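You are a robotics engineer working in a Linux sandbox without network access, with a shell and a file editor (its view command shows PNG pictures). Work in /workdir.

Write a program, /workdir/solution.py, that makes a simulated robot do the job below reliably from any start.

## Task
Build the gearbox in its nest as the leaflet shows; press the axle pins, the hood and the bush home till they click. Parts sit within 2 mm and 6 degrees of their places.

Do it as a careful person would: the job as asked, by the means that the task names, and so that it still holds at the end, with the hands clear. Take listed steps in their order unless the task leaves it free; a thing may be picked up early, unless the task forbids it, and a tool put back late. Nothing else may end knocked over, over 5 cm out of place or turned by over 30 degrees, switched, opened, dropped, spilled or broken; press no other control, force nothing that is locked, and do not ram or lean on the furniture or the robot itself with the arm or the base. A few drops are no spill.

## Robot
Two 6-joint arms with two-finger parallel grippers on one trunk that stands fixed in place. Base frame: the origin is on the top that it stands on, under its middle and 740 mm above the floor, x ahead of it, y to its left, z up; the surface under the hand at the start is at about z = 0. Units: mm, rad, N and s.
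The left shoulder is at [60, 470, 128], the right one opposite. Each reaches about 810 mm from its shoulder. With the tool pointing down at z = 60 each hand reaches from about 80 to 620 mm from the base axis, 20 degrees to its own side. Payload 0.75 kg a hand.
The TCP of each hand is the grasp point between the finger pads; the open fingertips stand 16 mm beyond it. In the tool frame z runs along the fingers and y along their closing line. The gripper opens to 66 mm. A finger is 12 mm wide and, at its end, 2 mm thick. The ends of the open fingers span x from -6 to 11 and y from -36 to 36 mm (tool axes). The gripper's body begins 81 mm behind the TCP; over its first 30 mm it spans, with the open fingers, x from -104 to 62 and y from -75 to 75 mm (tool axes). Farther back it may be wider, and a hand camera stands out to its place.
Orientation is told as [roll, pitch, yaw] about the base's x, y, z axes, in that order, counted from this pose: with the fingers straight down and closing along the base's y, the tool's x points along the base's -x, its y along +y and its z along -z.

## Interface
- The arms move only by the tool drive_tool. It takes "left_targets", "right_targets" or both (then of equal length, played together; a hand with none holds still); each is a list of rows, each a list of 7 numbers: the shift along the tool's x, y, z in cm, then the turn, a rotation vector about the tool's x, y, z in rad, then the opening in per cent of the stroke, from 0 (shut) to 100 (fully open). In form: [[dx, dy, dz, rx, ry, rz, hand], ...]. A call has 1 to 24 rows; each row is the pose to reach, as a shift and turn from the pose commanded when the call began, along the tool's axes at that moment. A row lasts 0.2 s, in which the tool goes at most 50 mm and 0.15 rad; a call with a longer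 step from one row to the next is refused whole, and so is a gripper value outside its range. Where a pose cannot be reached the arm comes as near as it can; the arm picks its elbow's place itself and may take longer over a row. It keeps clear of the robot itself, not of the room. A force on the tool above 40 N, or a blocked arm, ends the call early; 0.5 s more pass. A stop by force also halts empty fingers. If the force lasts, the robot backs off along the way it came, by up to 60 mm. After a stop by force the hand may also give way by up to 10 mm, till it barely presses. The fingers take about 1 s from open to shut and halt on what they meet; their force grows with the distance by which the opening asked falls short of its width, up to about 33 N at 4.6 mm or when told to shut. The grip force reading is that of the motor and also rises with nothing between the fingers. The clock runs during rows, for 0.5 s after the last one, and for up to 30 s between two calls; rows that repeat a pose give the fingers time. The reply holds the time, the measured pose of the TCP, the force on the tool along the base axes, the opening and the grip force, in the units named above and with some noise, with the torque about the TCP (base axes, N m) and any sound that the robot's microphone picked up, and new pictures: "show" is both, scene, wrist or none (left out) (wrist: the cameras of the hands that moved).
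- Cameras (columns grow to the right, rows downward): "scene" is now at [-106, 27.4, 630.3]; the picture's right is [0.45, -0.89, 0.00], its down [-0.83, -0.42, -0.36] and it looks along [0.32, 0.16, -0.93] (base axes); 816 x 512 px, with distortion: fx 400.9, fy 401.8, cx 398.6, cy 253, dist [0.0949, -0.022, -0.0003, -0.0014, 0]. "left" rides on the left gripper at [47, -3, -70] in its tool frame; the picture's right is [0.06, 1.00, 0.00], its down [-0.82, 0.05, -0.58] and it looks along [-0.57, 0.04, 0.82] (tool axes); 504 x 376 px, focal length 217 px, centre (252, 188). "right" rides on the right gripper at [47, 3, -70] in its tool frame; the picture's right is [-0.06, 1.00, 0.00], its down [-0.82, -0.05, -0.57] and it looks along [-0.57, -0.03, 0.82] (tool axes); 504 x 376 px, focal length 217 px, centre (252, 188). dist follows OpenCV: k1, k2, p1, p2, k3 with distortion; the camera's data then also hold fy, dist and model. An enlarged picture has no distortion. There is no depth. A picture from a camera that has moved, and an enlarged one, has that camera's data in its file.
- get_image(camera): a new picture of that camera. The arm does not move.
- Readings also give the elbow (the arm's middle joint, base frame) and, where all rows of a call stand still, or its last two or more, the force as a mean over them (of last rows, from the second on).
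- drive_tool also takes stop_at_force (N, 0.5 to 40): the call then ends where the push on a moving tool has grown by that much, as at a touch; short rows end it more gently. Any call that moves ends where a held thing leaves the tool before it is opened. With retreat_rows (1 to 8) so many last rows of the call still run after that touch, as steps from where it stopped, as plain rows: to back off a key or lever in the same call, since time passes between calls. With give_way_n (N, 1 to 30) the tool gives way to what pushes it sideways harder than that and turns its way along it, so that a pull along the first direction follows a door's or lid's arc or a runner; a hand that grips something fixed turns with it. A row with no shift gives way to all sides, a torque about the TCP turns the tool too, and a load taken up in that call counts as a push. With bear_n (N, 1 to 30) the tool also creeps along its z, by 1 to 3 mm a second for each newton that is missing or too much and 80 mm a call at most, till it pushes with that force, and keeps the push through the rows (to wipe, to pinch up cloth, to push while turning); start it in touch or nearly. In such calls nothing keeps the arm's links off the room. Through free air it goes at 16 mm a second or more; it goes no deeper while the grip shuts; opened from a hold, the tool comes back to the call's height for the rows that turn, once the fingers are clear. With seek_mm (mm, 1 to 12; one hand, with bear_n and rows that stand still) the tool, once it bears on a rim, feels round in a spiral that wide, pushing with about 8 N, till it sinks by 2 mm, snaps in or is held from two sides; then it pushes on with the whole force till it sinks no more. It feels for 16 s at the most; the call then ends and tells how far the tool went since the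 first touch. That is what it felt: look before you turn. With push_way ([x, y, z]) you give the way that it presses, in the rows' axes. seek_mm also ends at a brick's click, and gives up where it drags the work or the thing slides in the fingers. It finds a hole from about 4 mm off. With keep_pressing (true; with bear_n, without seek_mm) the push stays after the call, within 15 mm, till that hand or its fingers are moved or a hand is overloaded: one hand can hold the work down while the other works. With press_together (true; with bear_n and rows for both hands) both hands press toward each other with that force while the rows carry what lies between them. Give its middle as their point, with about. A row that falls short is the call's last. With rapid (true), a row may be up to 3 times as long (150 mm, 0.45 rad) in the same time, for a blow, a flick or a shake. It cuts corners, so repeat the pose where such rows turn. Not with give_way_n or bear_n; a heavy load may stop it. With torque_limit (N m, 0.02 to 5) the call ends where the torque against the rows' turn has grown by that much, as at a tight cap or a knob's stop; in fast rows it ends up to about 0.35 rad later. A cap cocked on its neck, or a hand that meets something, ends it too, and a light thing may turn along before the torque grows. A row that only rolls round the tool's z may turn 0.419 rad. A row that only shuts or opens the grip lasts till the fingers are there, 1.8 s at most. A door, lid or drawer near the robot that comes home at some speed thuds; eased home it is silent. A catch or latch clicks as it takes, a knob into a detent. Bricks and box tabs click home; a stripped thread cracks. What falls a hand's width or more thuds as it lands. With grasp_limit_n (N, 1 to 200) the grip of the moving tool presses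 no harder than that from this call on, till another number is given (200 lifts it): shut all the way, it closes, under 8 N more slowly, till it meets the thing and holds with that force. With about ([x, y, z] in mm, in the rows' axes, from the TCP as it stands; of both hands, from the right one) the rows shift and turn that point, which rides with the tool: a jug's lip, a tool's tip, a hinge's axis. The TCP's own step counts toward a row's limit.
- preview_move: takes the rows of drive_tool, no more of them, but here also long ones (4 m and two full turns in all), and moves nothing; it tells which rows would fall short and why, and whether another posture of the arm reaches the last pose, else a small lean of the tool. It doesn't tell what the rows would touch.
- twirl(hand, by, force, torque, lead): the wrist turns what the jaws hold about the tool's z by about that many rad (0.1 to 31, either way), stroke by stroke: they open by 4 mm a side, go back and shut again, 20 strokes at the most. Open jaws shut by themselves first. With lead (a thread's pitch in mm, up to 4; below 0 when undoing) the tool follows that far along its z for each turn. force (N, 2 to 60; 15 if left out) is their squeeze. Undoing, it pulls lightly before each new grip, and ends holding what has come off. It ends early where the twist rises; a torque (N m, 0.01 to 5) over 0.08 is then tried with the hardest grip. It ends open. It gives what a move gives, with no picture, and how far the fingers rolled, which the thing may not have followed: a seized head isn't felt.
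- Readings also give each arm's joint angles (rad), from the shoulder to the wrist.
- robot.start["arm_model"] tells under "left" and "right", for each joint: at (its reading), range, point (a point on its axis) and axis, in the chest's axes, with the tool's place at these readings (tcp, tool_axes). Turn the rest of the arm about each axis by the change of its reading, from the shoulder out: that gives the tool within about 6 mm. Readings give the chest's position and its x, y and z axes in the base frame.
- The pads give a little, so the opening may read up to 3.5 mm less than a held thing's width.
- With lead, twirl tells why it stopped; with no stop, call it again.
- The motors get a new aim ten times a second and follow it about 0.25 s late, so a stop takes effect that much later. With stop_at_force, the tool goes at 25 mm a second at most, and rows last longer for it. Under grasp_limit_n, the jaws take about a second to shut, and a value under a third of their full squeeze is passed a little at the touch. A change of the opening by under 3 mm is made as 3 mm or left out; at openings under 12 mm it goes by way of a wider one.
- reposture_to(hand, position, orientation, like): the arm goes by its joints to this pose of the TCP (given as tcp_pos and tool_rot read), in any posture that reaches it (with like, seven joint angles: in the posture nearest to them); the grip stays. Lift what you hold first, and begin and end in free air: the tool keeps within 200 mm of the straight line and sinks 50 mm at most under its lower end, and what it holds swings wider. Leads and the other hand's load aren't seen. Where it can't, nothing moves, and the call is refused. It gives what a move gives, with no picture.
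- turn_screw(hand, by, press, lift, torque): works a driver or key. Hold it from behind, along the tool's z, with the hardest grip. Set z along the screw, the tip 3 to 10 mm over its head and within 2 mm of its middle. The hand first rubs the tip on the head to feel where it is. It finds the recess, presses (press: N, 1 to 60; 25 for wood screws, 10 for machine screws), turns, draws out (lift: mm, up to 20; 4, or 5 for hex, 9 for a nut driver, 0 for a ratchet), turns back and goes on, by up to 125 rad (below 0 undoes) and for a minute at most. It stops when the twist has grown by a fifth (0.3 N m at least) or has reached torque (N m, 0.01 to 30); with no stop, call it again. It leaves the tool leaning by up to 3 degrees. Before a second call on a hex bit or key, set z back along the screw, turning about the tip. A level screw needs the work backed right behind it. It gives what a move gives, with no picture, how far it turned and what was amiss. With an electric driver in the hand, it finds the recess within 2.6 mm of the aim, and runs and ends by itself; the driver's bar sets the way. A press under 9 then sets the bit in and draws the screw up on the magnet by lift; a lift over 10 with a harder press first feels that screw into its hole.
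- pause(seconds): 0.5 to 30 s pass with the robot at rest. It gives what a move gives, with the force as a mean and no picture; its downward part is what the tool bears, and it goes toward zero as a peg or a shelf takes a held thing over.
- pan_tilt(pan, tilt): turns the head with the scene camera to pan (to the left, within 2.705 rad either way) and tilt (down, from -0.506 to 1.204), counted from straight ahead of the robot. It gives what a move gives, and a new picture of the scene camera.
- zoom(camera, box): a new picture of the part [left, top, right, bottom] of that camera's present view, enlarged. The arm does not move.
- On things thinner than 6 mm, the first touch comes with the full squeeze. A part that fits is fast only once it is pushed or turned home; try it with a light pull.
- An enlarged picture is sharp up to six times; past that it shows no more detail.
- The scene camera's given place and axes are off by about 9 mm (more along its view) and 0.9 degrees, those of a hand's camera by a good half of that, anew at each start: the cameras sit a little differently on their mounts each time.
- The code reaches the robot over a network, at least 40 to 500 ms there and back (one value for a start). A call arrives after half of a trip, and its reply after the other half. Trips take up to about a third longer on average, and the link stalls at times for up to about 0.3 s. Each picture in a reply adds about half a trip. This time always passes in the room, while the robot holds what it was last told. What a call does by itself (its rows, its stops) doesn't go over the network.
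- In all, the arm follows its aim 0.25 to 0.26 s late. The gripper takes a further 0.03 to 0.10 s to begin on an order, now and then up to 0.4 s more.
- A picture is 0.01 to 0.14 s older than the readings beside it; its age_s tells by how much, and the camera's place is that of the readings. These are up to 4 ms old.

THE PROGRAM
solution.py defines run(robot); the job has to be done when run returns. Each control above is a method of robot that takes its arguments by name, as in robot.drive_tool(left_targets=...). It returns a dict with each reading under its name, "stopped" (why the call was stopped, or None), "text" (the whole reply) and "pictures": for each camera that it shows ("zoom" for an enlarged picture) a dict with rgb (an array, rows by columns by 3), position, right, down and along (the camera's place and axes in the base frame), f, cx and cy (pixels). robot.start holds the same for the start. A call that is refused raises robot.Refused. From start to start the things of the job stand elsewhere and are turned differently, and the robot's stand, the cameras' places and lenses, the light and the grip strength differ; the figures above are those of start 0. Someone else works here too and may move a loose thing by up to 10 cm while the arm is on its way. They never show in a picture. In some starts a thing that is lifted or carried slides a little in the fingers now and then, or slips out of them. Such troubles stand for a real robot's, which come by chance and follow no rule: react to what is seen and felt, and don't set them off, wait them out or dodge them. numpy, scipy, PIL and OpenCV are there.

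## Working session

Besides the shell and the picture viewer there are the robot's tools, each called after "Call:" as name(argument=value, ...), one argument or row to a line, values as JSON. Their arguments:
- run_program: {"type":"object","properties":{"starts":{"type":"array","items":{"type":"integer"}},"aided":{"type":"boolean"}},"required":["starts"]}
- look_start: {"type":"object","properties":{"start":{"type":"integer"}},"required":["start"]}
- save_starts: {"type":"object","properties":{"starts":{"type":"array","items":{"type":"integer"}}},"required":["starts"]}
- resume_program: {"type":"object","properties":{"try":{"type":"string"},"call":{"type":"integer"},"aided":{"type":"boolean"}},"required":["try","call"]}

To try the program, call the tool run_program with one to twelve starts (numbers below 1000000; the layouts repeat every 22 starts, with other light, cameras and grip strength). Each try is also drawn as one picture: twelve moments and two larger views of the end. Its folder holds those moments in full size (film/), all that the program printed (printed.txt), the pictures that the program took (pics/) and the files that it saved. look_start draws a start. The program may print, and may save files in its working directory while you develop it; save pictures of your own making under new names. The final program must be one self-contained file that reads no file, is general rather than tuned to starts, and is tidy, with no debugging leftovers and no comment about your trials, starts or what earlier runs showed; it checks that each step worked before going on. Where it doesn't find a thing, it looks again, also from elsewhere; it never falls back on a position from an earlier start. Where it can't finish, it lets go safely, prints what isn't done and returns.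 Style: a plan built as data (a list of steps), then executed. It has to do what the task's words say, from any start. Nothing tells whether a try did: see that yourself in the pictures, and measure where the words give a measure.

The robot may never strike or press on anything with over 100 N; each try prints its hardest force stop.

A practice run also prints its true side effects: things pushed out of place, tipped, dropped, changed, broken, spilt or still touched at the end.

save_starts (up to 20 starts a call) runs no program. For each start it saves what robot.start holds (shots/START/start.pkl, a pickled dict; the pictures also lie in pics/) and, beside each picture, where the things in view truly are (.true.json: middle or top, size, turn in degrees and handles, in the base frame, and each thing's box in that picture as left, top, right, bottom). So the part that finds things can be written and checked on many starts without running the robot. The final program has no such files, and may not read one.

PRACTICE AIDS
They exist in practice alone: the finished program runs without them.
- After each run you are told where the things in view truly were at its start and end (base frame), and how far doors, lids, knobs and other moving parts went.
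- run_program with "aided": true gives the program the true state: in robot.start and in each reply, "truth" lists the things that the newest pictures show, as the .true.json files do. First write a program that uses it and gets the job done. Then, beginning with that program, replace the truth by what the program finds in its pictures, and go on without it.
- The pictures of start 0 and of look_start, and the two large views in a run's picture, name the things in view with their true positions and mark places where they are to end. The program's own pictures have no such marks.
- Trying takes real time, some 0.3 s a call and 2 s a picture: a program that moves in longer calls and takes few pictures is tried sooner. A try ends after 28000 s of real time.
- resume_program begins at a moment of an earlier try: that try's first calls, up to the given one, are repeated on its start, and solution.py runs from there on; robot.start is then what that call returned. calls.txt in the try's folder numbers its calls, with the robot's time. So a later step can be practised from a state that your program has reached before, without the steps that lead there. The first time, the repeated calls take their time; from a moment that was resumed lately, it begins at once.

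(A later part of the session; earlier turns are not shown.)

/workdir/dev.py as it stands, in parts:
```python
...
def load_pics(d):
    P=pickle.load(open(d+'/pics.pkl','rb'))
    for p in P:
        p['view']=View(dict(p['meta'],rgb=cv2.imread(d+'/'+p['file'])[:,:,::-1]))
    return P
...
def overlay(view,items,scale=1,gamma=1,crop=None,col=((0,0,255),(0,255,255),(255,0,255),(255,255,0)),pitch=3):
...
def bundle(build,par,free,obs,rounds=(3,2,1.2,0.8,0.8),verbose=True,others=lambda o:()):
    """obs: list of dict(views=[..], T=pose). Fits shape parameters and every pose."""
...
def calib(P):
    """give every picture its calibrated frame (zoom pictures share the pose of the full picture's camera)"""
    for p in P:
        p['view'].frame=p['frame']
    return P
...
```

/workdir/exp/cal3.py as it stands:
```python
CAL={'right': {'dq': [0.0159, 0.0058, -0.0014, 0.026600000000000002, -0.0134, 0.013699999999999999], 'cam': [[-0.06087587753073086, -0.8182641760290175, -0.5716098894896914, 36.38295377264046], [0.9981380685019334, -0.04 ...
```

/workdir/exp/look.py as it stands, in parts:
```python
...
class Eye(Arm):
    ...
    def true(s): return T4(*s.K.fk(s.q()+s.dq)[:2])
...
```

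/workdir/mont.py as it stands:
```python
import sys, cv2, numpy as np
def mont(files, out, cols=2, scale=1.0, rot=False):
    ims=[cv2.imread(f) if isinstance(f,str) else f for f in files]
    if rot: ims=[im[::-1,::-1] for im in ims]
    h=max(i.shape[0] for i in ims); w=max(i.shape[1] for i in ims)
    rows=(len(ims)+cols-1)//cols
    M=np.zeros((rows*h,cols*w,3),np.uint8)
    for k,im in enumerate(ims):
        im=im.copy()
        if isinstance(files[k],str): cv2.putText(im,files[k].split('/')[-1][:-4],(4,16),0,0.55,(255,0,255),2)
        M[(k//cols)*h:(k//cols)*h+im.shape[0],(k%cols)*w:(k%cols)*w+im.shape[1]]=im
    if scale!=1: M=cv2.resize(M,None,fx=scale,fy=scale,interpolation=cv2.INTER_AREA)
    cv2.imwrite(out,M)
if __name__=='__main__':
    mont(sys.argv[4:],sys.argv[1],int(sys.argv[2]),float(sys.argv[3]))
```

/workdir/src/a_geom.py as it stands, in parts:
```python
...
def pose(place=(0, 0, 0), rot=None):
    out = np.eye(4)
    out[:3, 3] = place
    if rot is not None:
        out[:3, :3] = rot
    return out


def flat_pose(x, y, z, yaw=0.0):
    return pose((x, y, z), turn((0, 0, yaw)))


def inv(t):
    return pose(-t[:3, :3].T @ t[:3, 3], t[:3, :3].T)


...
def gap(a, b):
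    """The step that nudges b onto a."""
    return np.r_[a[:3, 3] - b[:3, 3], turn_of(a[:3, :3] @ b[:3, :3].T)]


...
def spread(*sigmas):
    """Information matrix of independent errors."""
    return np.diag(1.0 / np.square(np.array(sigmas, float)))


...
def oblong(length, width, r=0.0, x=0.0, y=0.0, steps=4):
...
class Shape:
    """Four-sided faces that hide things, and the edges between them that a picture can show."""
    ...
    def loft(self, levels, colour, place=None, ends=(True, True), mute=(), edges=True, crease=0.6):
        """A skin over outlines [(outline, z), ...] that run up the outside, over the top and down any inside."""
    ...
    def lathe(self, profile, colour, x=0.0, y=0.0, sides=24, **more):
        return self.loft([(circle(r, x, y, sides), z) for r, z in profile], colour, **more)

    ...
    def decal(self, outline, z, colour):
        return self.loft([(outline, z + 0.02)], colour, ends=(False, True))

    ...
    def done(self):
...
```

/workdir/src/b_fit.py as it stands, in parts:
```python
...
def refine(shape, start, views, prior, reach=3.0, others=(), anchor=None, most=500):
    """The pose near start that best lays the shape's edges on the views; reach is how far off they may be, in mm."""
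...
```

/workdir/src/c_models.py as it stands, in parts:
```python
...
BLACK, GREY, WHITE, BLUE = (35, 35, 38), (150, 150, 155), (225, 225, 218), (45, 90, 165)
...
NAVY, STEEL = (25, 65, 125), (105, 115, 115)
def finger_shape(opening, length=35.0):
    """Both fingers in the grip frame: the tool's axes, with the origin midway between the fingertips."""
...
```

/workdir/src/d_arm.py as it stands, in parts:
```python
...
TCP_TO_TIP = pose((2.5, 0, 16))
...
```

```bash
cd /workdir && cat > exp/housing.py <<'E'
from dev import *
PAR=dict(L=132,W=58,r=5,h1=9,h2=12,s1=2.3,s2=3.8,f=2,px=38,py=0,pr=5.5,ph=19.5,sr=3,sh=26.5,tr=1.8,th=29,
  x1=-20,y1=7,z1=5,x2=-2.4,y2=-2.3,z2=10,x3=15.6,y3=7.6,z3=14.5,br=4,hr=2.8,
  ax=-38,bx=-60,ay=13,ar=3,az=6,qr=1.2,qz=12,
  mx0=-62.5,mx1=-33.5,my0=-21,my1=2.5,mz=8.5,mt=1.0,g=5,lx=-48,ly=-9.3,lw=4.5,lh=4.5)
def housing(**k):
    globals().update({'_'+a:b for a,b in k.items()})
    s=Shape()
    o=lambda d:oblong(_L-2*d,_W-2*d,max(_r-d,0.8),steps=3)
    s.loft([(o(0),0),(o(0),_h1),(o(_s1),_h1),(o(_s1),_h2),(o(_s2),_h2),(o(_s2),_f)],BLACK)
    s.lathe([(_pr,_f),(_pr,_ph)],BLACK,_px,_py,ends=(False,True))
    s.lathe([(_sr,_ph),(_sr,_sh),(_tr,_th)],STEEL,_px,_py,ends=(False,True),mute=(1,))
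    for x,y,z in((_x1,_y1,_z1),(_x2,_y2,_z2),(_x3,_y3,_z3)):
        s.lathe([(_br,_f),(_br,z),(_hr,z),(2.1,z-0.8),(2.1,_f)],BLACK,x,y,ends=(False,True),mute=(4,))
    for x in(_ax,_bx):
        s.lathe([(_ar,_f),(_ar,_az),(_qr,_az),(_qr,_qz)],BLACK,x,_ay,ends=(False,True),sides=16)
    cy=(_my0+_my1)/2
    def ring(d,z): return np.array([(_mx1+d,cy+_g,z),(_mx1+d,_my1+d,z),(_mx0-d,_my1+d,z),(_mx0-d,_my0-d,z),(_mx1+d,_my0-d,z),(_mx1+d,cy-_g,z)])
    sec=np.array([ring(_mt,_f),ring(_mt,_mz),ring(-_mt,_mz-0.8),ring(-_mt,_f)])
    s.loft([(sec[:,i],None) for i in range(6)][::-1],BLACK,crease=0.95,mute=(1,2,3,4))
    s.decal(oblong(2*_lw,2*_lh,0,_lx,_ly),_f,WHITE)
    return s.done()
if __name__=='__main__':
    P=calib(load_pics('runs/010_start3'))
    T0=flat_pose(64,-153,5,np.radians(-16))
    obs=[]
    sh=housing(**PAR)
    for k in range(6):
        vs=[p['view'] for p in P[4*k+1:4*k+4]]
        p=P[4*k]; G=p['frame']@inv(inv(TCP_TO_TIP)@np.array(__import__('cal3').CAL['right']['cam']))
        for v in vs: v.covers=[(finger_shape(66,70),G)]
        ft=refine(sh,T0,vs,spread(5,5,5,.03,.03,.03),3)
        print(k,round(ft.score,2),gap(ft.pose,T0)*[1,1,1,57,57,57])
        obs.append(dict(views=vs,T=ft.pose))
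    par=dict(PAR)
    free=[k for k in PAR if k not in('L','W')]
    par=bundle(housing,par,free,obs,rounds=(3,3,2,2,1.5,1.2,1,.8,.8))
    for o in obs: print(round(o['score'],2),gap(o['T'],T0)*[1,1,1,57,57,57])
    sh=housing(**par)
    mont([overlay(P[i]['view'],[(sh,obs[i//4]['T'])],2,0.5,pitch=5) for i in (17,18,15,21)],'v/a.png',2,1)
    pickle.dump((par,[o['T'] for o in obs]),open('exp/housing.pkl','wb'))
E
./r exp/housing.py
```

```text
0 0.44 [ 0.54  2.06 -2.77 -0.01  2.29  2.15]
1 0.44 [-2.27  0.18 -2.1  -2.11  1.81  0.93]
2 0.45 [-0.92  2.21  0.27 -0.36  0.46  0.94]
3 0.44 [-2.18  0.3  -2.47 -1.46  0.26  0.86]
4 0.46 [ 0.01  0.37 -1.6  -0.51  3.16  0.52]
5 0.37 [ 1.33  0.87 -4.27 -0.54  1.43  0.91]
score 0.579 r=5.36(0.06) h1=8.86(0.02) h2=10.38(0.02) s1=3.18(0.01) s2=3.27(0.01) f=3.03(0.02) px=40.57(0.02) py=-1.12(0.02) pr=5.77(0.01) ph=20.26(0.04) sr=2.85(0.03) sh=27.07(0.31) tr=2.41(0.02) th=28.76(0.05) x1=-17.81(0.02) y1=8.25(0.02) z1=5.29(0.04) x2=-0.31(0.02) y2=-2.05(0.02) z2=11.49(0.03) x3=18.22(0.02) y3=8.04(0.02) z3=16.48(0.03) br=3.72(0.01) hr=3.23(0.01) ax=-35.89(0.03) bx=-58.13(0.04) ay=14.73(0.02) ar=2.62(0.02) az=7.93(0.05) qr=1.26(0.02) qz=13.13(0.06) mx0=-60.96(0.03) mx1=-31.69(0.02) my0=-20.67(0.02) my1=2.44(0.02) mz=8.36(0.03) mt=0.11(0.01) g=4.92(0.04) lx=-46.14(0.04) ly=-8.86(0.03) lw=3.35(0.03) lh=4.36(0.03)
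0.69 [-1.85  2.02 -2.54 -2.05  0.83  1.34]
0.53 [-2.67  0.35 -1.28 -0.6   0.47  0.88]
0.61 [-3.26  2.84 -0.41 -1.95  1.45  1.83]
0.59 [-4.29 -0.29 -1.84 -2.85  0.75  1.23]
0.62 [-2.09  0.8  -1.11  0.5   1.41  0.74]
0.44 [ 0.9   0.62 -4.95 -2.27  0.15  0.8 ]
```

View /workdir/v/a.png

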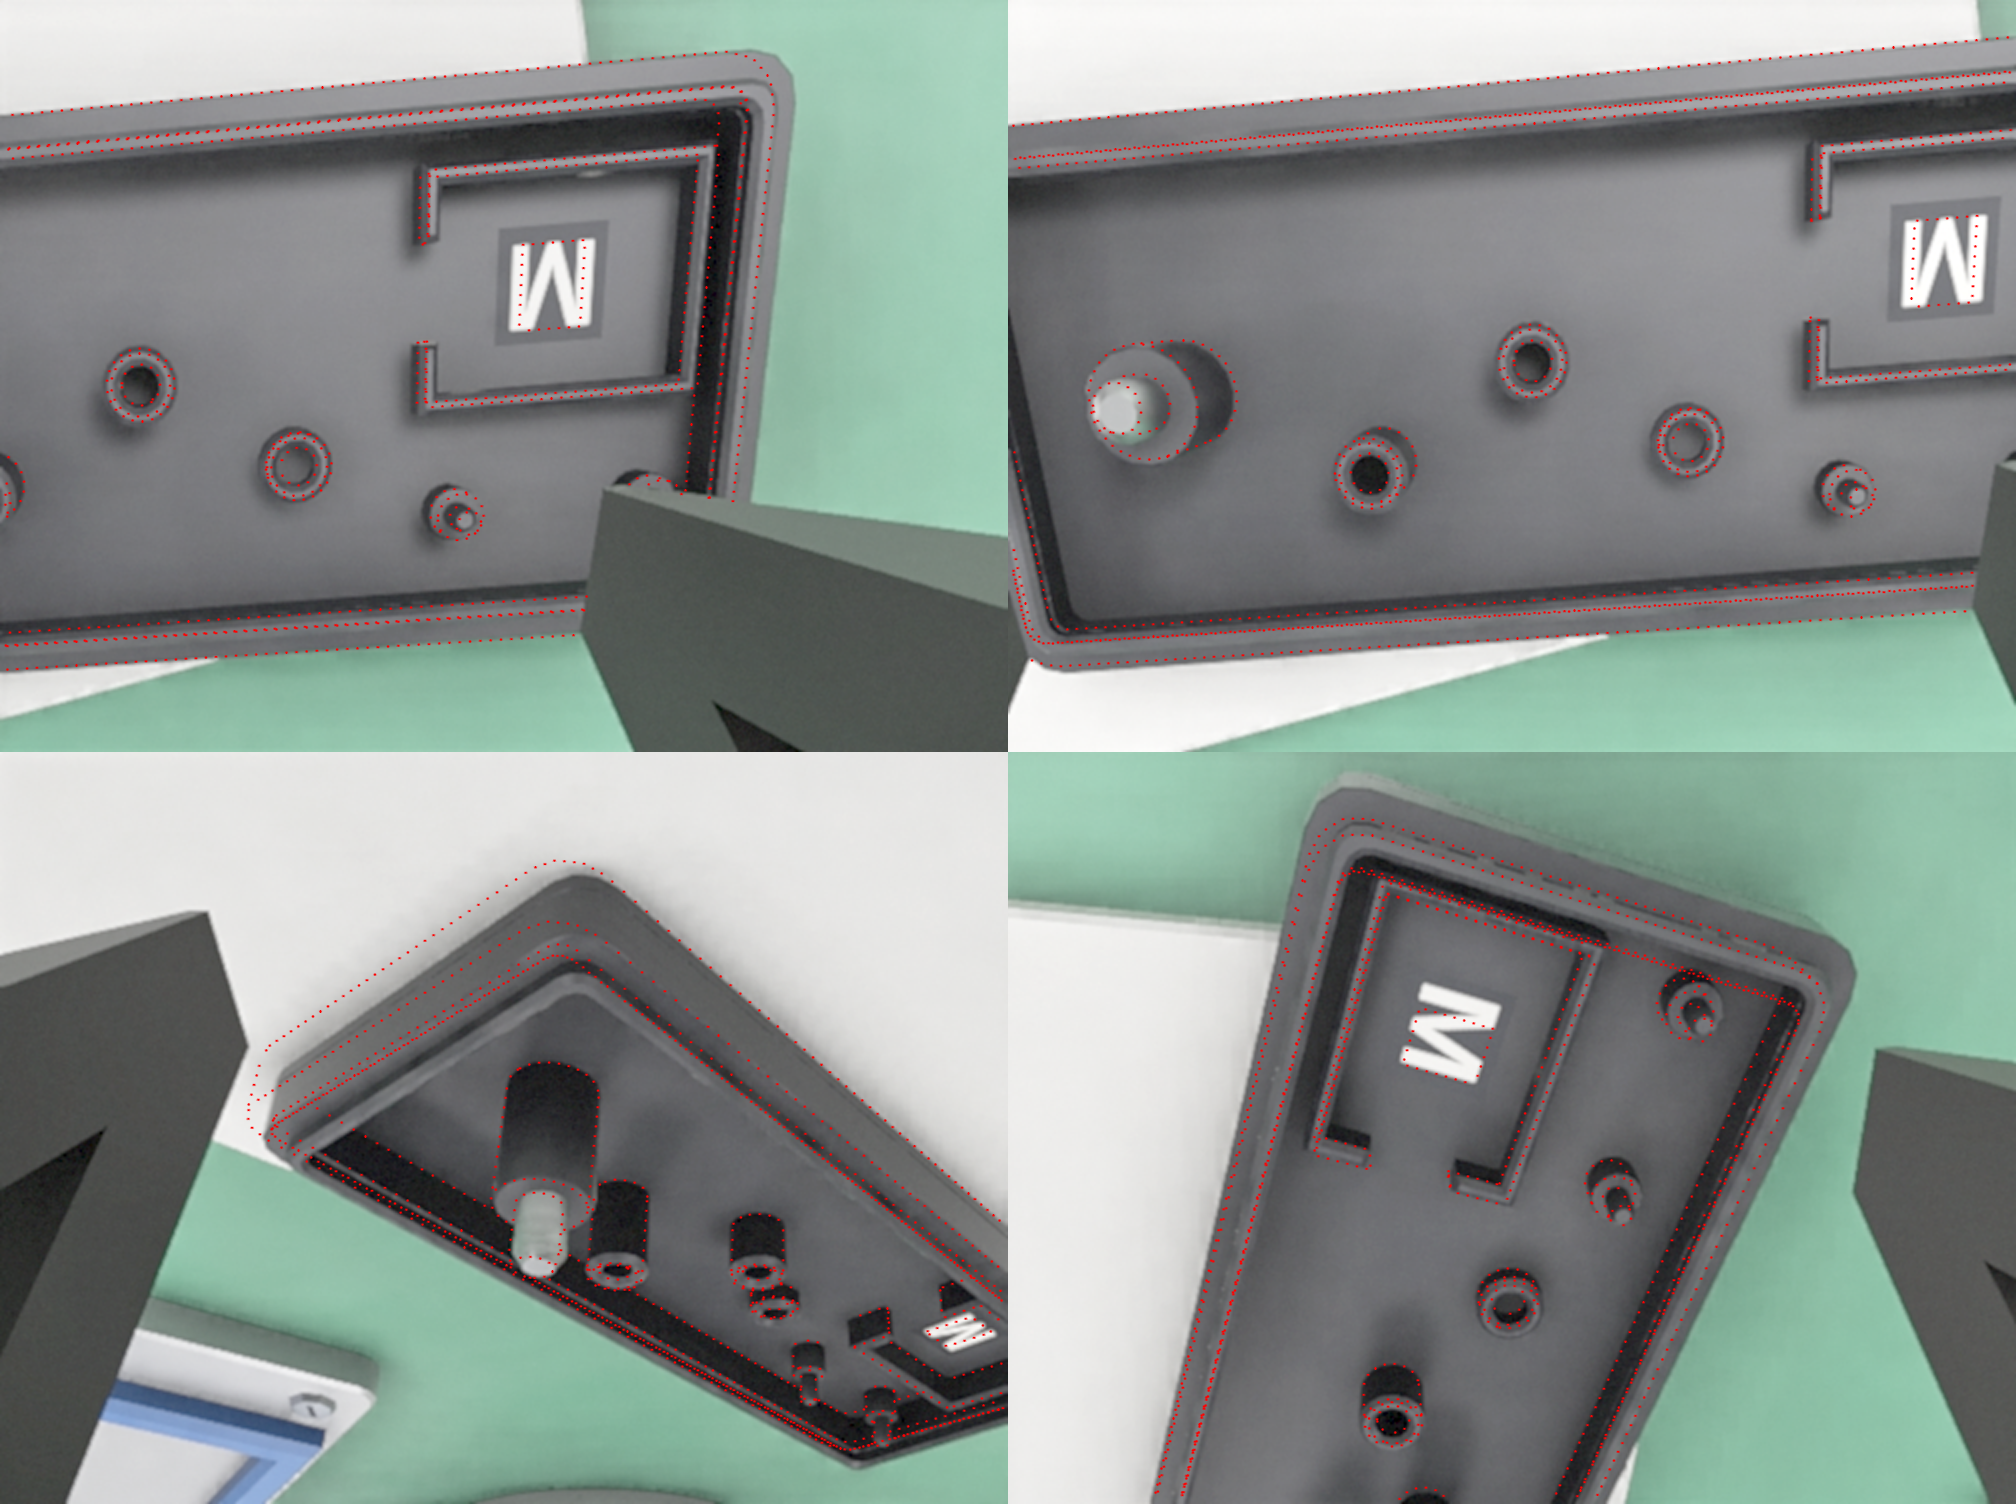

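```bash
cd /workdir && cat > exp/housing.py <<'E'
from dev import *
PAR=dict(L=132,W=58,r=5,h1=10,h2=13,s1=2.5,s2=4.2,f=2.5,px=43,py=-1,pr=5.6,ph=20,sr=3,sh=26.5,tr=1.8,th=29,
  x1=-15.3,y1=8.2,z1=5.3,x2=2.2,y2=-2,z2=11,x3=20.7,y3=8,z3=16,br=3.7,hr=2.1,
  ax=-33.4,bx=-55.6,ay=14.7,ar=2.7,az=7,qr=1.2,qz=12.5,
  mx0=-58.3,mx1=-29.2,my0=-20.7,my1=2.4,mz=8.3,mt=1.0,g=5,lx=-43.7,ly=-8.9,lw=4.5,lh=4.4)
def Mshape(x,y,w,h):
    return np.array([(-1,-1),(-.55,-1),(-.55,.5),(-.15,-1),(.15,-1),(.55,.5),(.55,-1),(1,-1),(1,1),(.32,1),(0,-.35),(-.32,1),(-1,1)])*[w,h]+[x,y]
def housing(**k):
    globals().update({'_'+a:b for a,b in k.items()})
    s=Shape()
    o=lambda d:oblong(_L-2*d,_W-2*d,max(_r-d,0.8),steps=3)
    s.loft([(o(0),0),(o(0),_h1),(o(_s1),_h1),(o(_s1),_h2),(o(_s2),_h2),(o(_s2),_f)],BLACK)
    s.lathe([(_pr,_f),(_pr,_ph)],BLACK,_px,_py,ends=(False,True))
    s.lathe([(_sr,_ph),(_sr,_sh),(_tr,_th)],STEEL,_px,_py,ends=(False,True),mute=(1,))
    for x,y,z in((_x1,_y1,_z1),(_x2,_y2,_z2),(_x3,_y3,_z3)):
        s.lathe([(_br,_f),(_br,z),(_hr,z-0.5),(_hr,_f)],BLACK,x,y,ends=(False,True),mute=(3,))
    for x in(_ax,_bx):
        s.lathe([(_ar,_f),(_ar,_az),(_qr,_az),(_qr,_qz)],BLACK,x,_ay,ends=(False,True),sides=16)
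    cy=(_my0+_my1)/2
    def ring(d,z): return np.array([(_mx1+d,cy+_g,z),(_mx1+d,_my1+d,z),(_mx0-d,_my1+d,z),(_mx0-d,_my0-d,z),(_mx1+d,_my0-d,z),(_mx1+d,cy-_g,z)])
    sec=np.array([ring(_mt,_f),ring(_mt,_mz),ring(-_mt,_mz-0.8),ring(-_mt,_f)])
    s.loft([(sec[:,i],None) for i in range(6)][::-1],BLACK,crease=0.95,mute=(1,2,3,4))
    s.decal(Mshape(_lx,_ly,_lw,_lh),_f,WHITE)
    return s.done()
if __name__=='__main__':
    P=calib(load_pics('runs/010_start3'))
    T0=flat_pose(64,-153,5,np.radians(-16))
    _,Ts=pickle.load(open('exp/housing.pkl','rb'))
    obs=[]
    sh=housing(**PAR)
    for k in range(6):
        vs=[p['view'] for p in P[4*k+1:4*k+4]]
        p=P[4*k]; G=p['frame']@inv(inv(TCP_TO_TIP)@np.array(__import__('cal3').CAL['right']['cam']))
        for v in vs: v.covers=[(finger_shape(66,70),G)]
        ft=refine(sh,Ts[k]@pose((-2.5,0,0)),vs,spread(5,5,5,.03,.03,.03),1.5)
        print(k,round(ft.score,2),gap(ft.pose,T0)*[1,1,1,57,57,57])
        obs.append(dict(views=vs,T=ft.pose))
    par=dict(PAR)
    par=bundle(housing,par,[k for k in PAR if k not in('L','W','s1','s2','h1','h2','mt','lw','hr','br','sh')],obs,rounds=(3,3,2,2))
    free=[k for k in PAR if k not in('L','W','sh')]
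    par=bundle(housing,par,free,obs,rounds=(1,1,1,1,.8,.8,.8,.8))
    for o in obs: print(round(o['score'],2),gap(o['T'],T0)*[1,1,1,57,57,57])
    sh=housing(**par)
    mont([overlay(P[i]['view'],[(sh,obs[i//4]['T'])],2,0.5,pitch=5) for i in (17,7,15,21)],'v/a.png',2,1)
    pickle.dump((par,[o['T'] for o in obs]),open('exp/housing2.pkl','wb'))
E
./r exp/housing.py
```

```text
0 0.56 [-4.09  3.4  -2.69  0.49  0.57  1.51]
1 0.59 [-6.02  1.09 -1.91 -1.82  0.67  1.09]
2 0.55 [-5.62  3.89 -0.3  -0.1   0.57  1.27]
3 0.56 [-7.23  1.41 -2.21 -0.6   0.3   1.36]
4 0.64 [-4.02  1.18 -1.73 -1.69  0.42  0.87]
5 0.56 [-3.33  1.17 -1.02 -1.06  0.67  1.14]
score 0.89 r=4.23(0.17) f=4.25(0.05) px=43.61(0.05) py=-1.42(0.05) pr=5.79(0.04) ph=21.66(0.11) sr=2.96(0.07) tr=2.30(0.07) th=29.92(0.14) x1=-15.16(0.08) y1=8.34(0.08) z1=6.66(0.13) x2=2.47(0.07) y2=-2.16(0.06) z2=12.14(0.11) x3=21.16(0.06) y3=7.88(0.06) z3=17.28(0.10) ax=-33.37(0.09) bx=-55.92(0.11) ay=14.67(0.08) ar=2.41(0.06) az=9.27(0.15) qr=0.97(0.07) qz=14.91(0.22) mx0=-59.03(0.07) mx1=-29.72(0.07) my0=-20.56(0.05) my1=2.73(0.05) mz=9.64(0.08) g=5.21(0.11) lx=-44.32(0.08) ly=-8.80(0.12) lh=4.52(0.12)
score 0.652 r=5.00(0.05) h1=9.28(0.02) h2=11.36(0.02) s1=2.85(0.01) s2=4.51(0.01) f=2.54(0.02) px=43.16(0.02) py=-1.10(0.02) pr=5.84(0.01) ph=20.14(0.04) sr=2.96(0.02) tr=1.83(0.02) th=28.79(0.05) x1=-15.13(0.02) y1=8.03(0.02) z1=5.25(0.04) x2=2.33(0.02) y2=-2.02(0.02) z2=10.69(0.04) x3=20.91(0.02) y3=8.03(0.02) z3=15.50(0.04) br=3.91(0.01) hr=2.11(0.01) ax=-33.08(0.02) bx=-55.20(0.03) ay=14.71(0.02) ar=2.81(0.02) az=7.55(0.05) qr=1.19(0.02) qz=12.57(0.06) mx0=-58.29(0.02) mx1=-29.39(0.02) my0=-19.97(0.01) my1=2.38(0.01) mz=8.12(0.03) mt=0.72(0.01) g=4.99(0.03) lx=-44.23(0.02) ly=-8.65(0.03) lw=4.54(0.02) lh=4.42(0.03)
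0.72 [-4.55  2.48 -0.73 -0.48 -0.04  1.1 ]
0.67 [-5.73  1.01 -1.03 -0.9   0.09  1.06]
0.65 [-5.85  3.73 -0.02 -0.63  0.54  1.02]
0.58 [-7.65  1.44 -2.3  -1.52  0.76  1.45]
0.69 [-4.33  1.19 -0.64 -0.93 -0.3   0.99]
0.62 [-3.78  1.41 -0.53 -0.36 -0.39  1.2 ]
```

View /workdir/v/a.png

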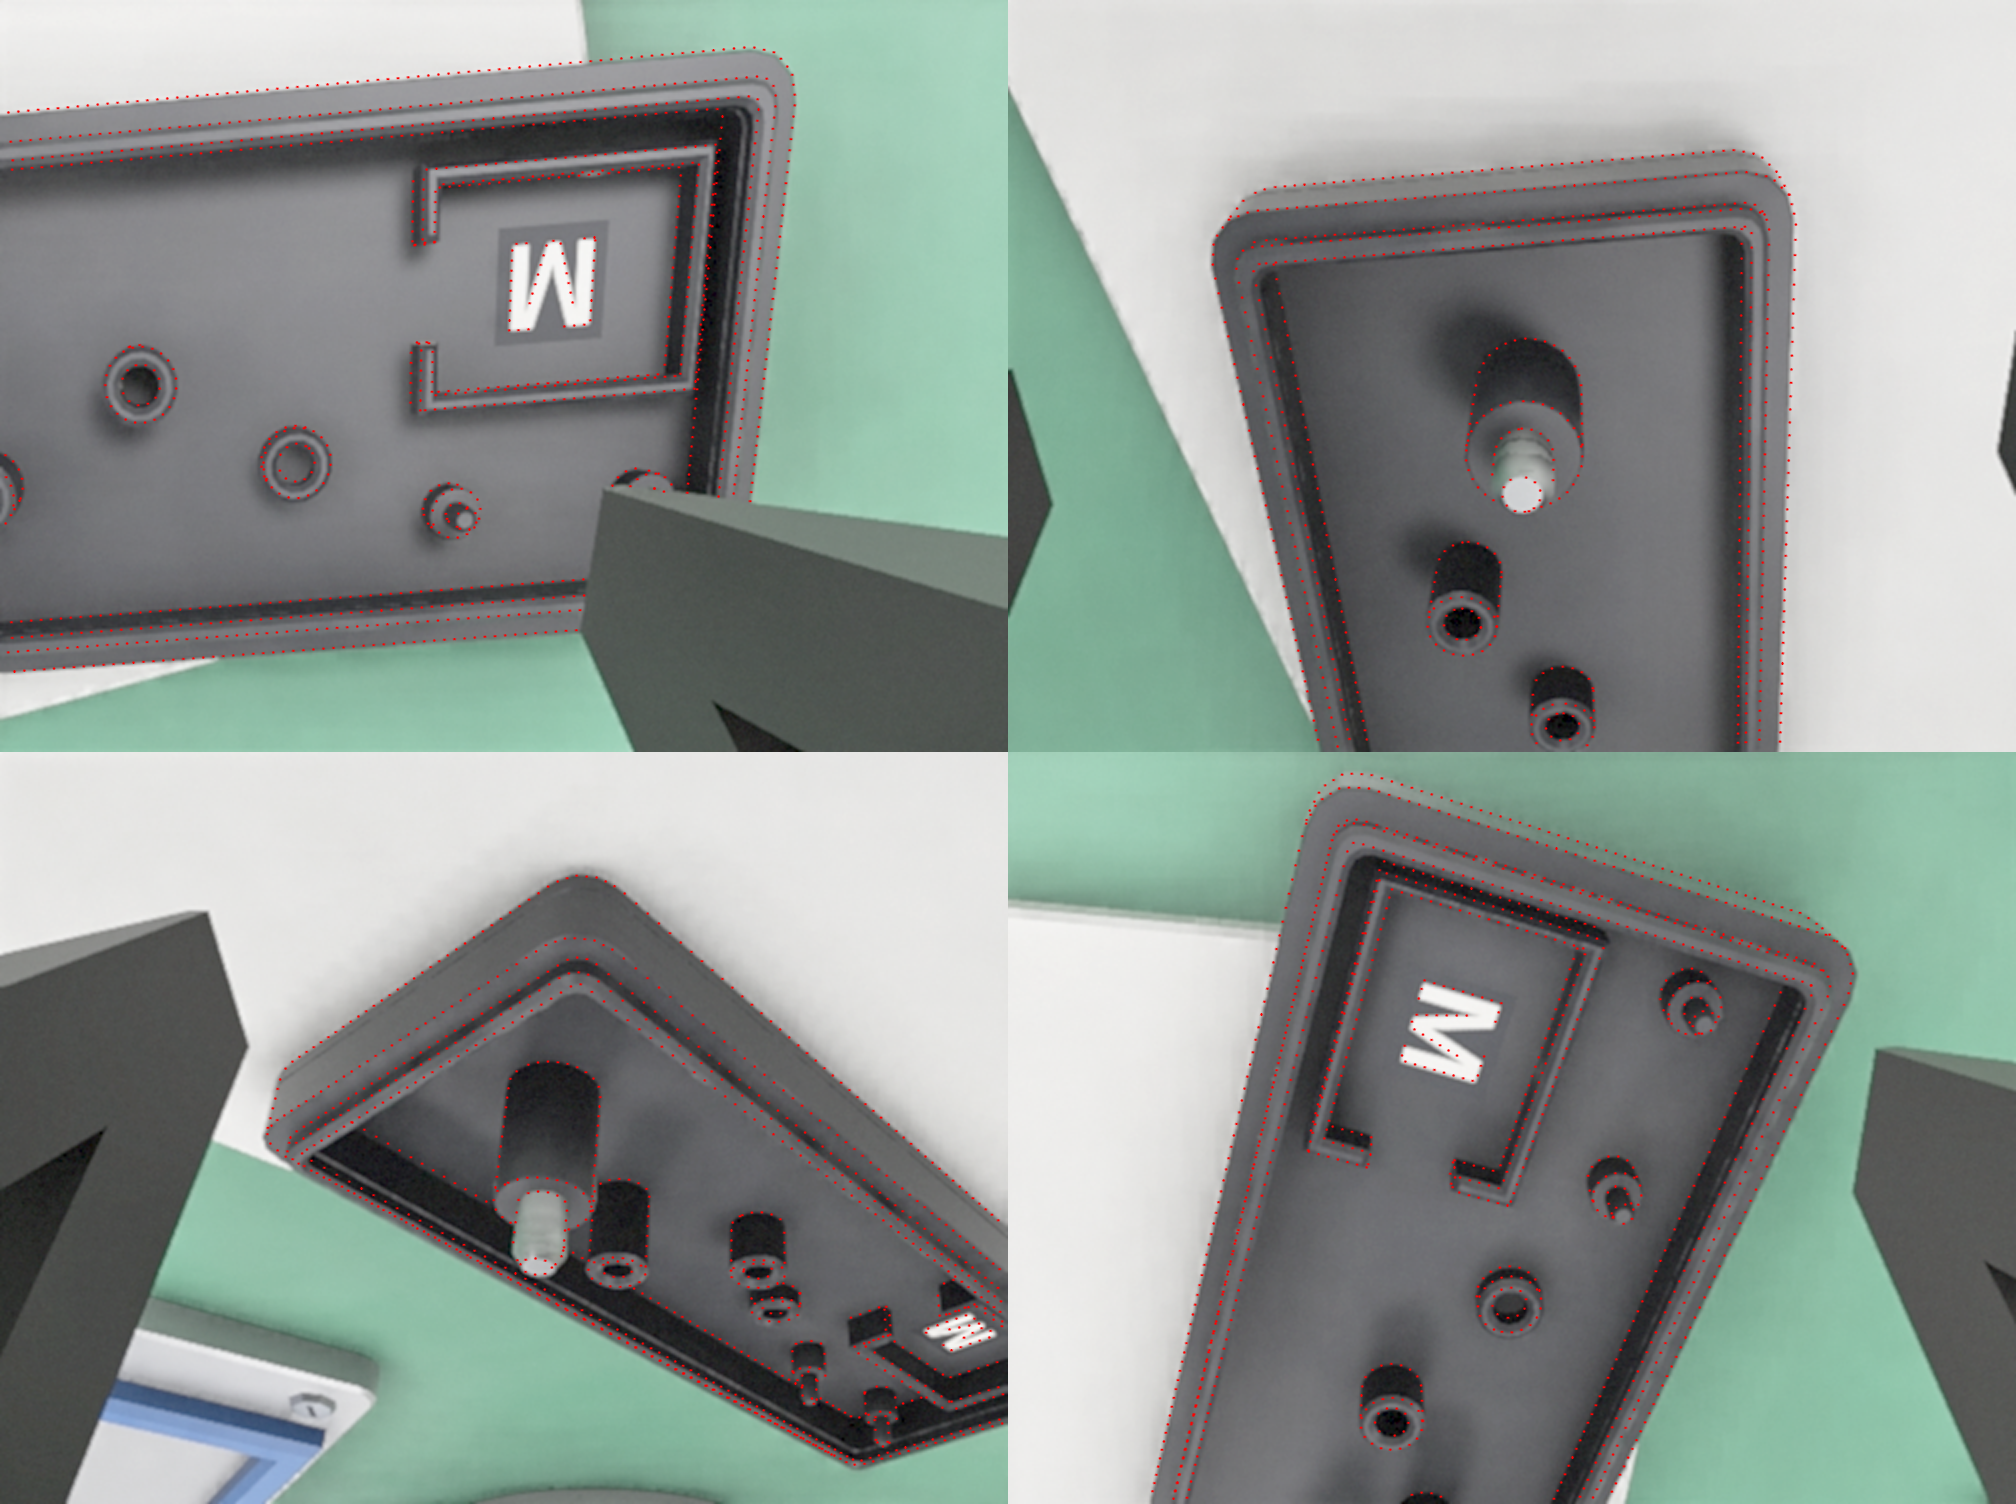

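```bash
cd /workdir && python3 mont.py v/a.png 4 0.9 runs/008_start3/p08[3-9]*.png runs/008_start3/p09*.png; python3 mont.py v/b.png 5 0.8 runs/009_start3/p00*.png runs/008_start3/p062*.png runs/008_start3/p00[0-9]*.png
```

```text
(no output)
```

View /workdir/v/a.png

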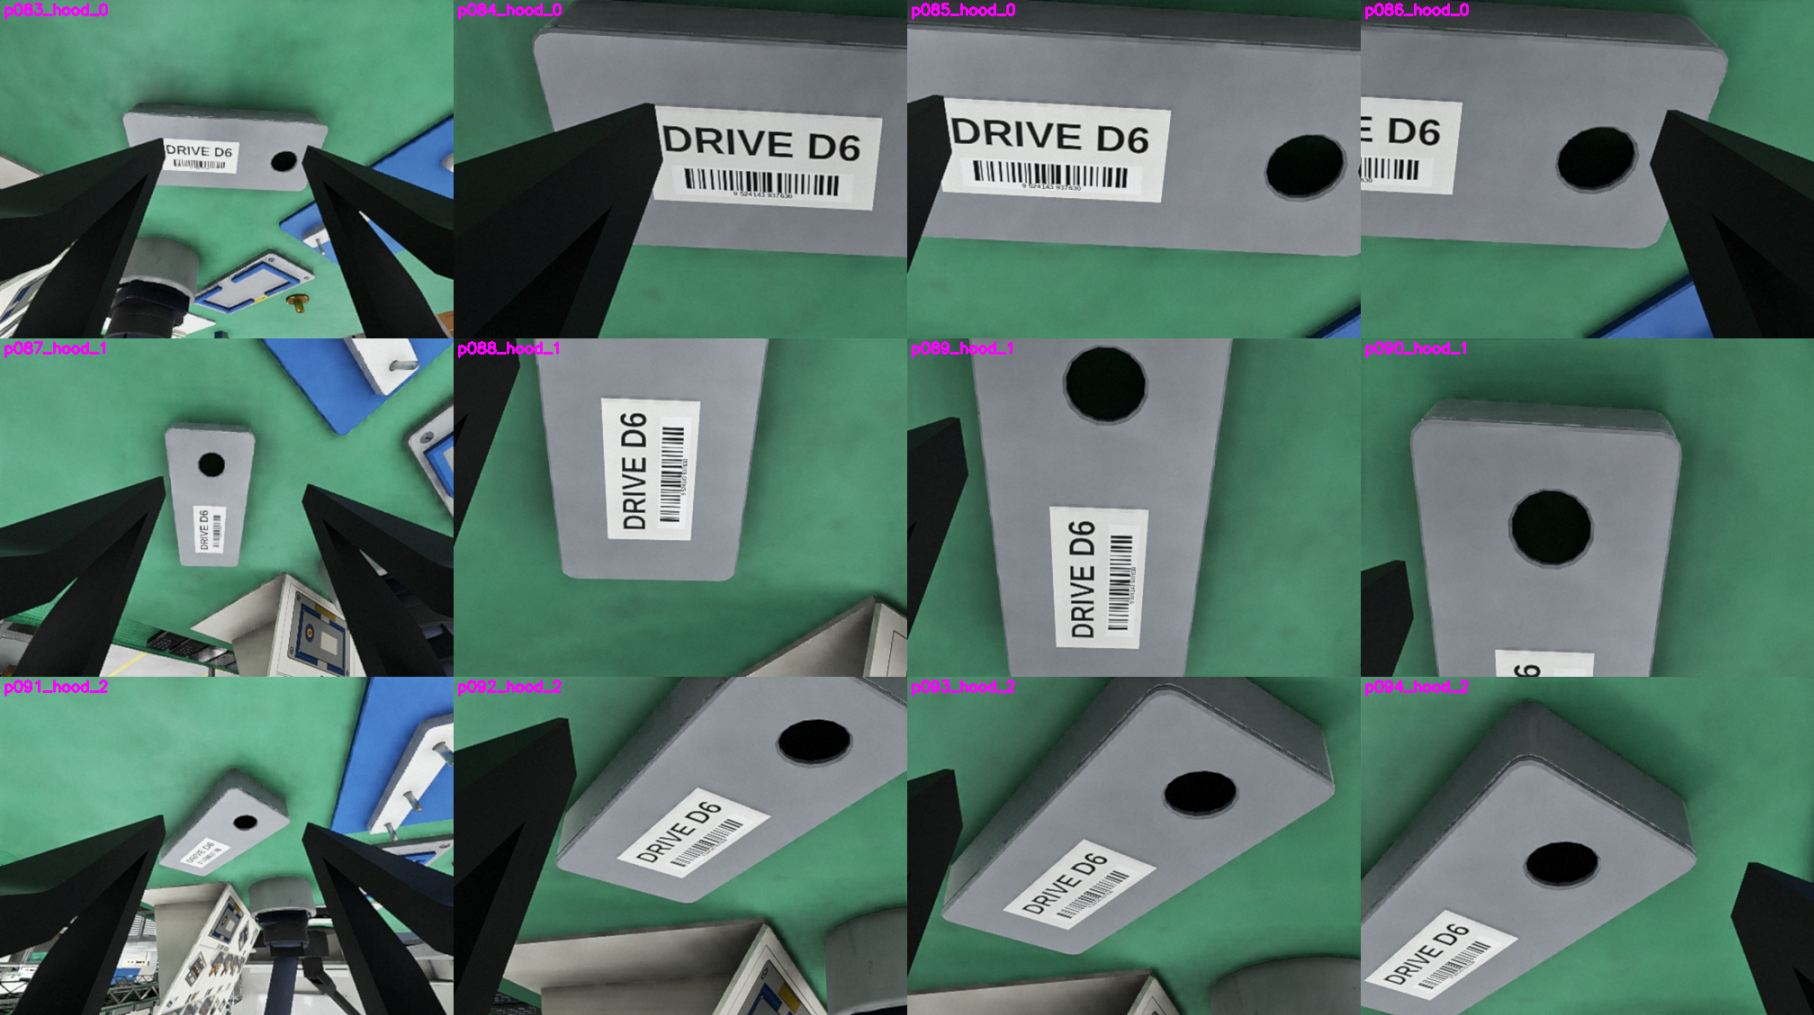

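View /workdir/v/b.png

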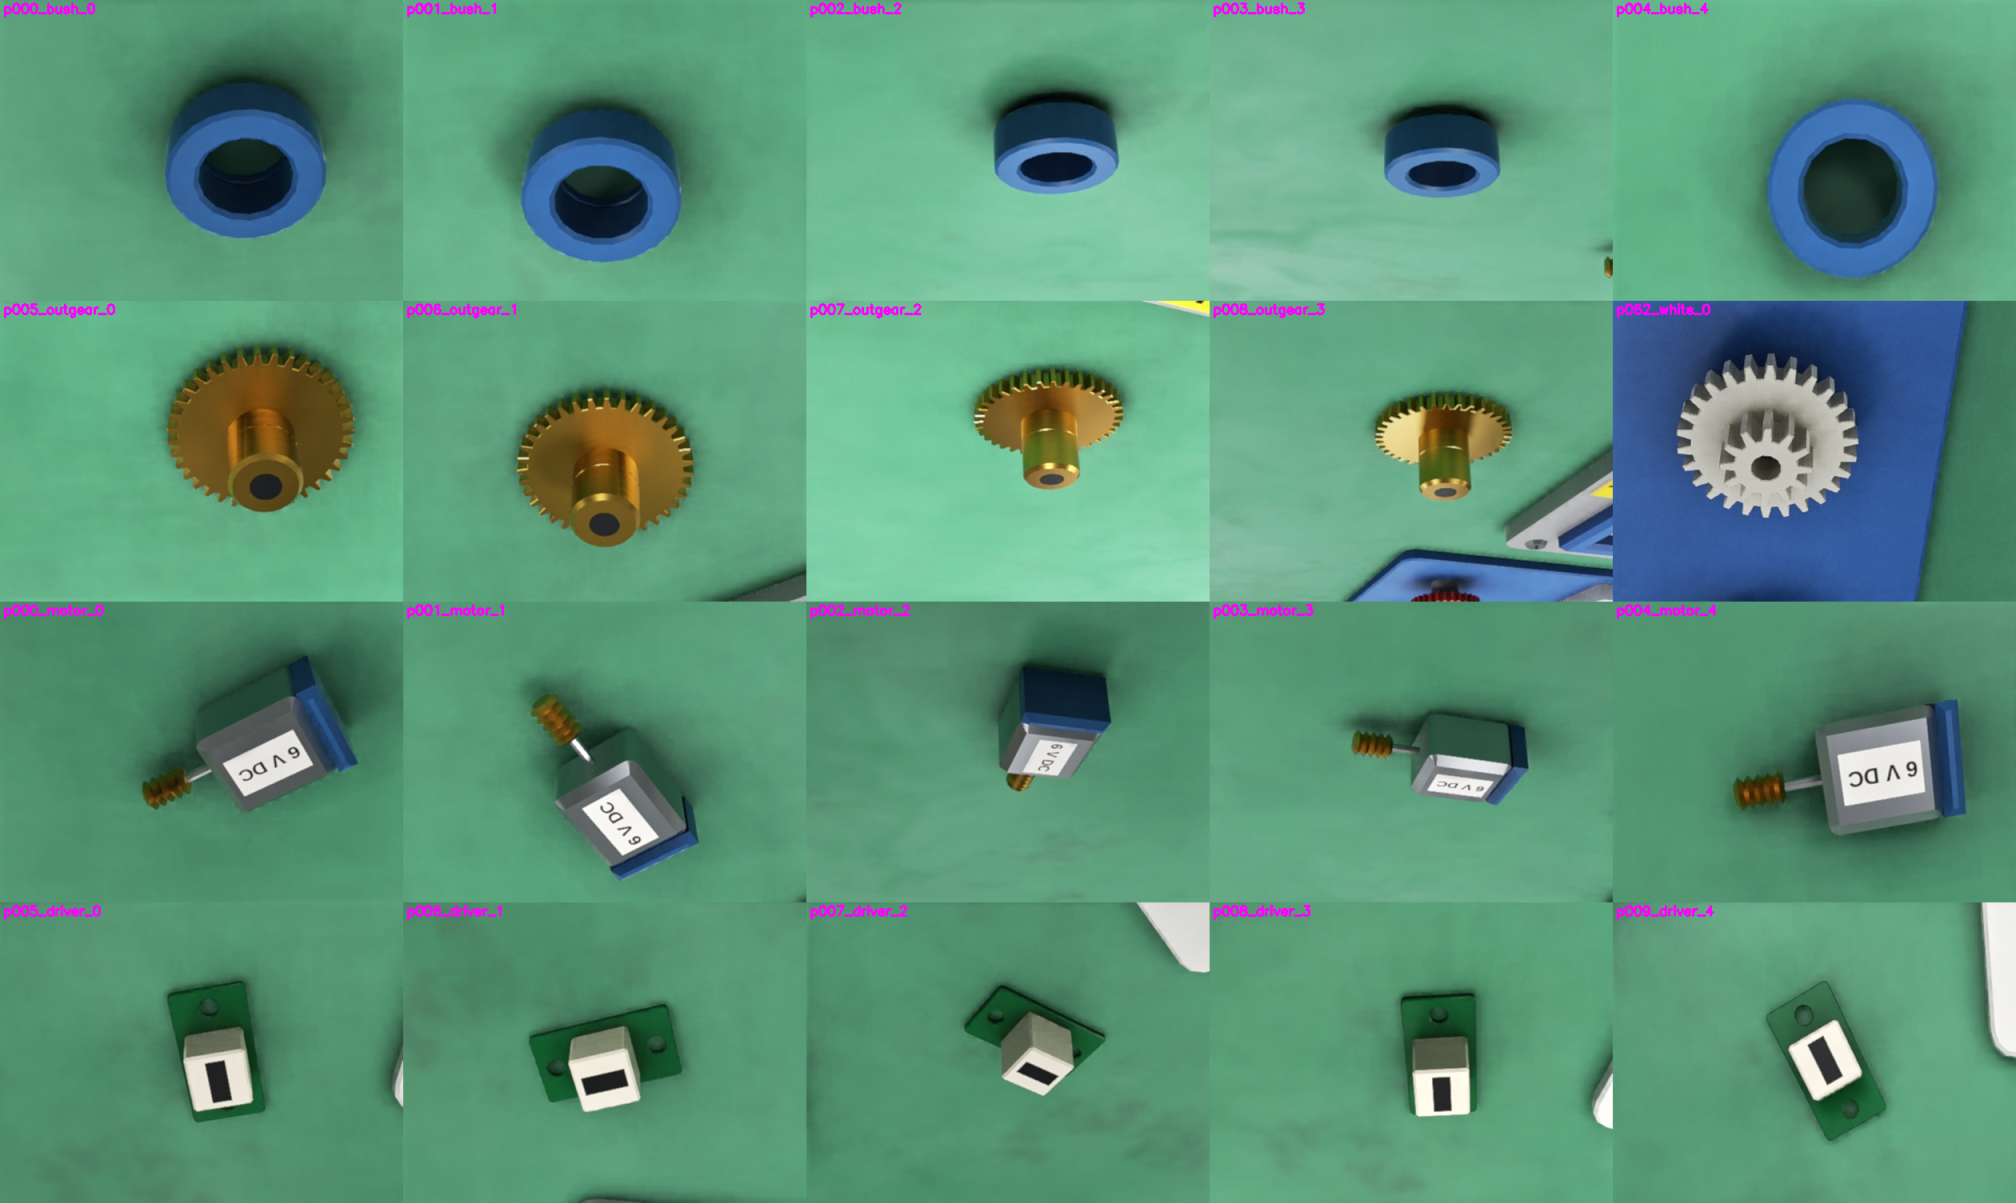

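```bash
cd /workdir && python3 mont.py v/a.png 5 0.8 runs/008_start3/p06[3-9]*.png runs/008_start3/p07*.png runs/008_start3/p08[0-2]*.png; python3 - <<'E'
import json
t=json.load(open('/workdir/shots/3/pics/000_scene.true.json')) if 1 else 0
print(json.dumps(t)[:3000])
E
```

```text
{"time_s": 0.0, "things": [{"name": "gear housing", "centre": [64.0, -153.0, 20.0], "size": [132.0, 58.0, 29.0], "yaw": -16.0, "tilt": 0, "foot_top_z": [5.0, 34.0], "box": [465, 266, 513, 341]}, {"name": "white gear", "centre": [179.0, 237.0, 18.0], "size": [26.0, 26.0, 10.0], "yaw": 89.0, "tilt": 0, "foot_top_z": [13.0, 23.0], "box": [293, 226, 307, 238]}, {"name": "yellow gear", "centre": [180.0, 297.0, 18.0], "size": [28.0, 28.0, 10.0], "yaw": 89.0, "tilt": 0, "foot_top_z": [13.0, 23.0], "box": [263, 222, 279, 236]}, {"name": "red gear", "centre": [179.0, 177.0, 18.0], "size": [30.0, 30.0, 10.0], "yaw": 89.0, "tilt": 0, "foot_top_z": [13.0, 23.0], "box": [321, 227, 337, 242]}, {"name": "output gear", "centre": [235.0, 41.0, 10.0], "size": [36.0, 36.0, 20.0], "yaw": -130.0, "tilt": 0, "foot_top_z": [0.0, 20.0], "box": [388, 210, 405, 226]}, {"name": "worm motor", "centre": [265.0, -186.0, 8.0], "size": [44.0, 20.0, 15.0], "yaw": -15.0, "tilt": 0, "foot_top_z": [0.0, 15.0], "box": [495, 204, 508, 223]}, {"name": "motor driver board", "centre": [179.0, -360.0, 7.0], "size": [30.0, 16.0, 13.0], "yaw": 15.0, "tilt": 0, "foot_top_z": [0.0, 13.0], "box": [584, 249, 598, 263]}, {"name": "gearbox hood", "centre": [-48.0, 186.0, 10.0], "size": [132.0, 58.0, 20.0], "yaw": 37.0, "tilt": 0, "foot_top_z": [0.0, 21.0], "box": [271, 308, 335, 390]}, {"name": "output bush", "centre": [306.0, -284.0, 6.0], "size": [25.0, 25.0, 11.0], "yaw": -47.0, "tilt": 0, "foot_top_z": [0.0, 11.0], "box": [541, 192, 554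, 204]}, {"name": "gear parts board", "centre": [134.0, 237.0, 9.0], "size": [180.0, 150.0, 17.0], "yaw": 89.0, "tilt": 0, "foot_top_z": [0.0, 17.0], "box": [243, 218, 346, 293]}, {"name": "housing parts board", "centre": [100.0, -220.0, 6.0], "size": [190.0, 190.0, 12.0], "yaw": 85.0, "tilt": 0, "foot_top_z": [0.0, 12.0], "box": [471, 237, 575, 346]}]}
```

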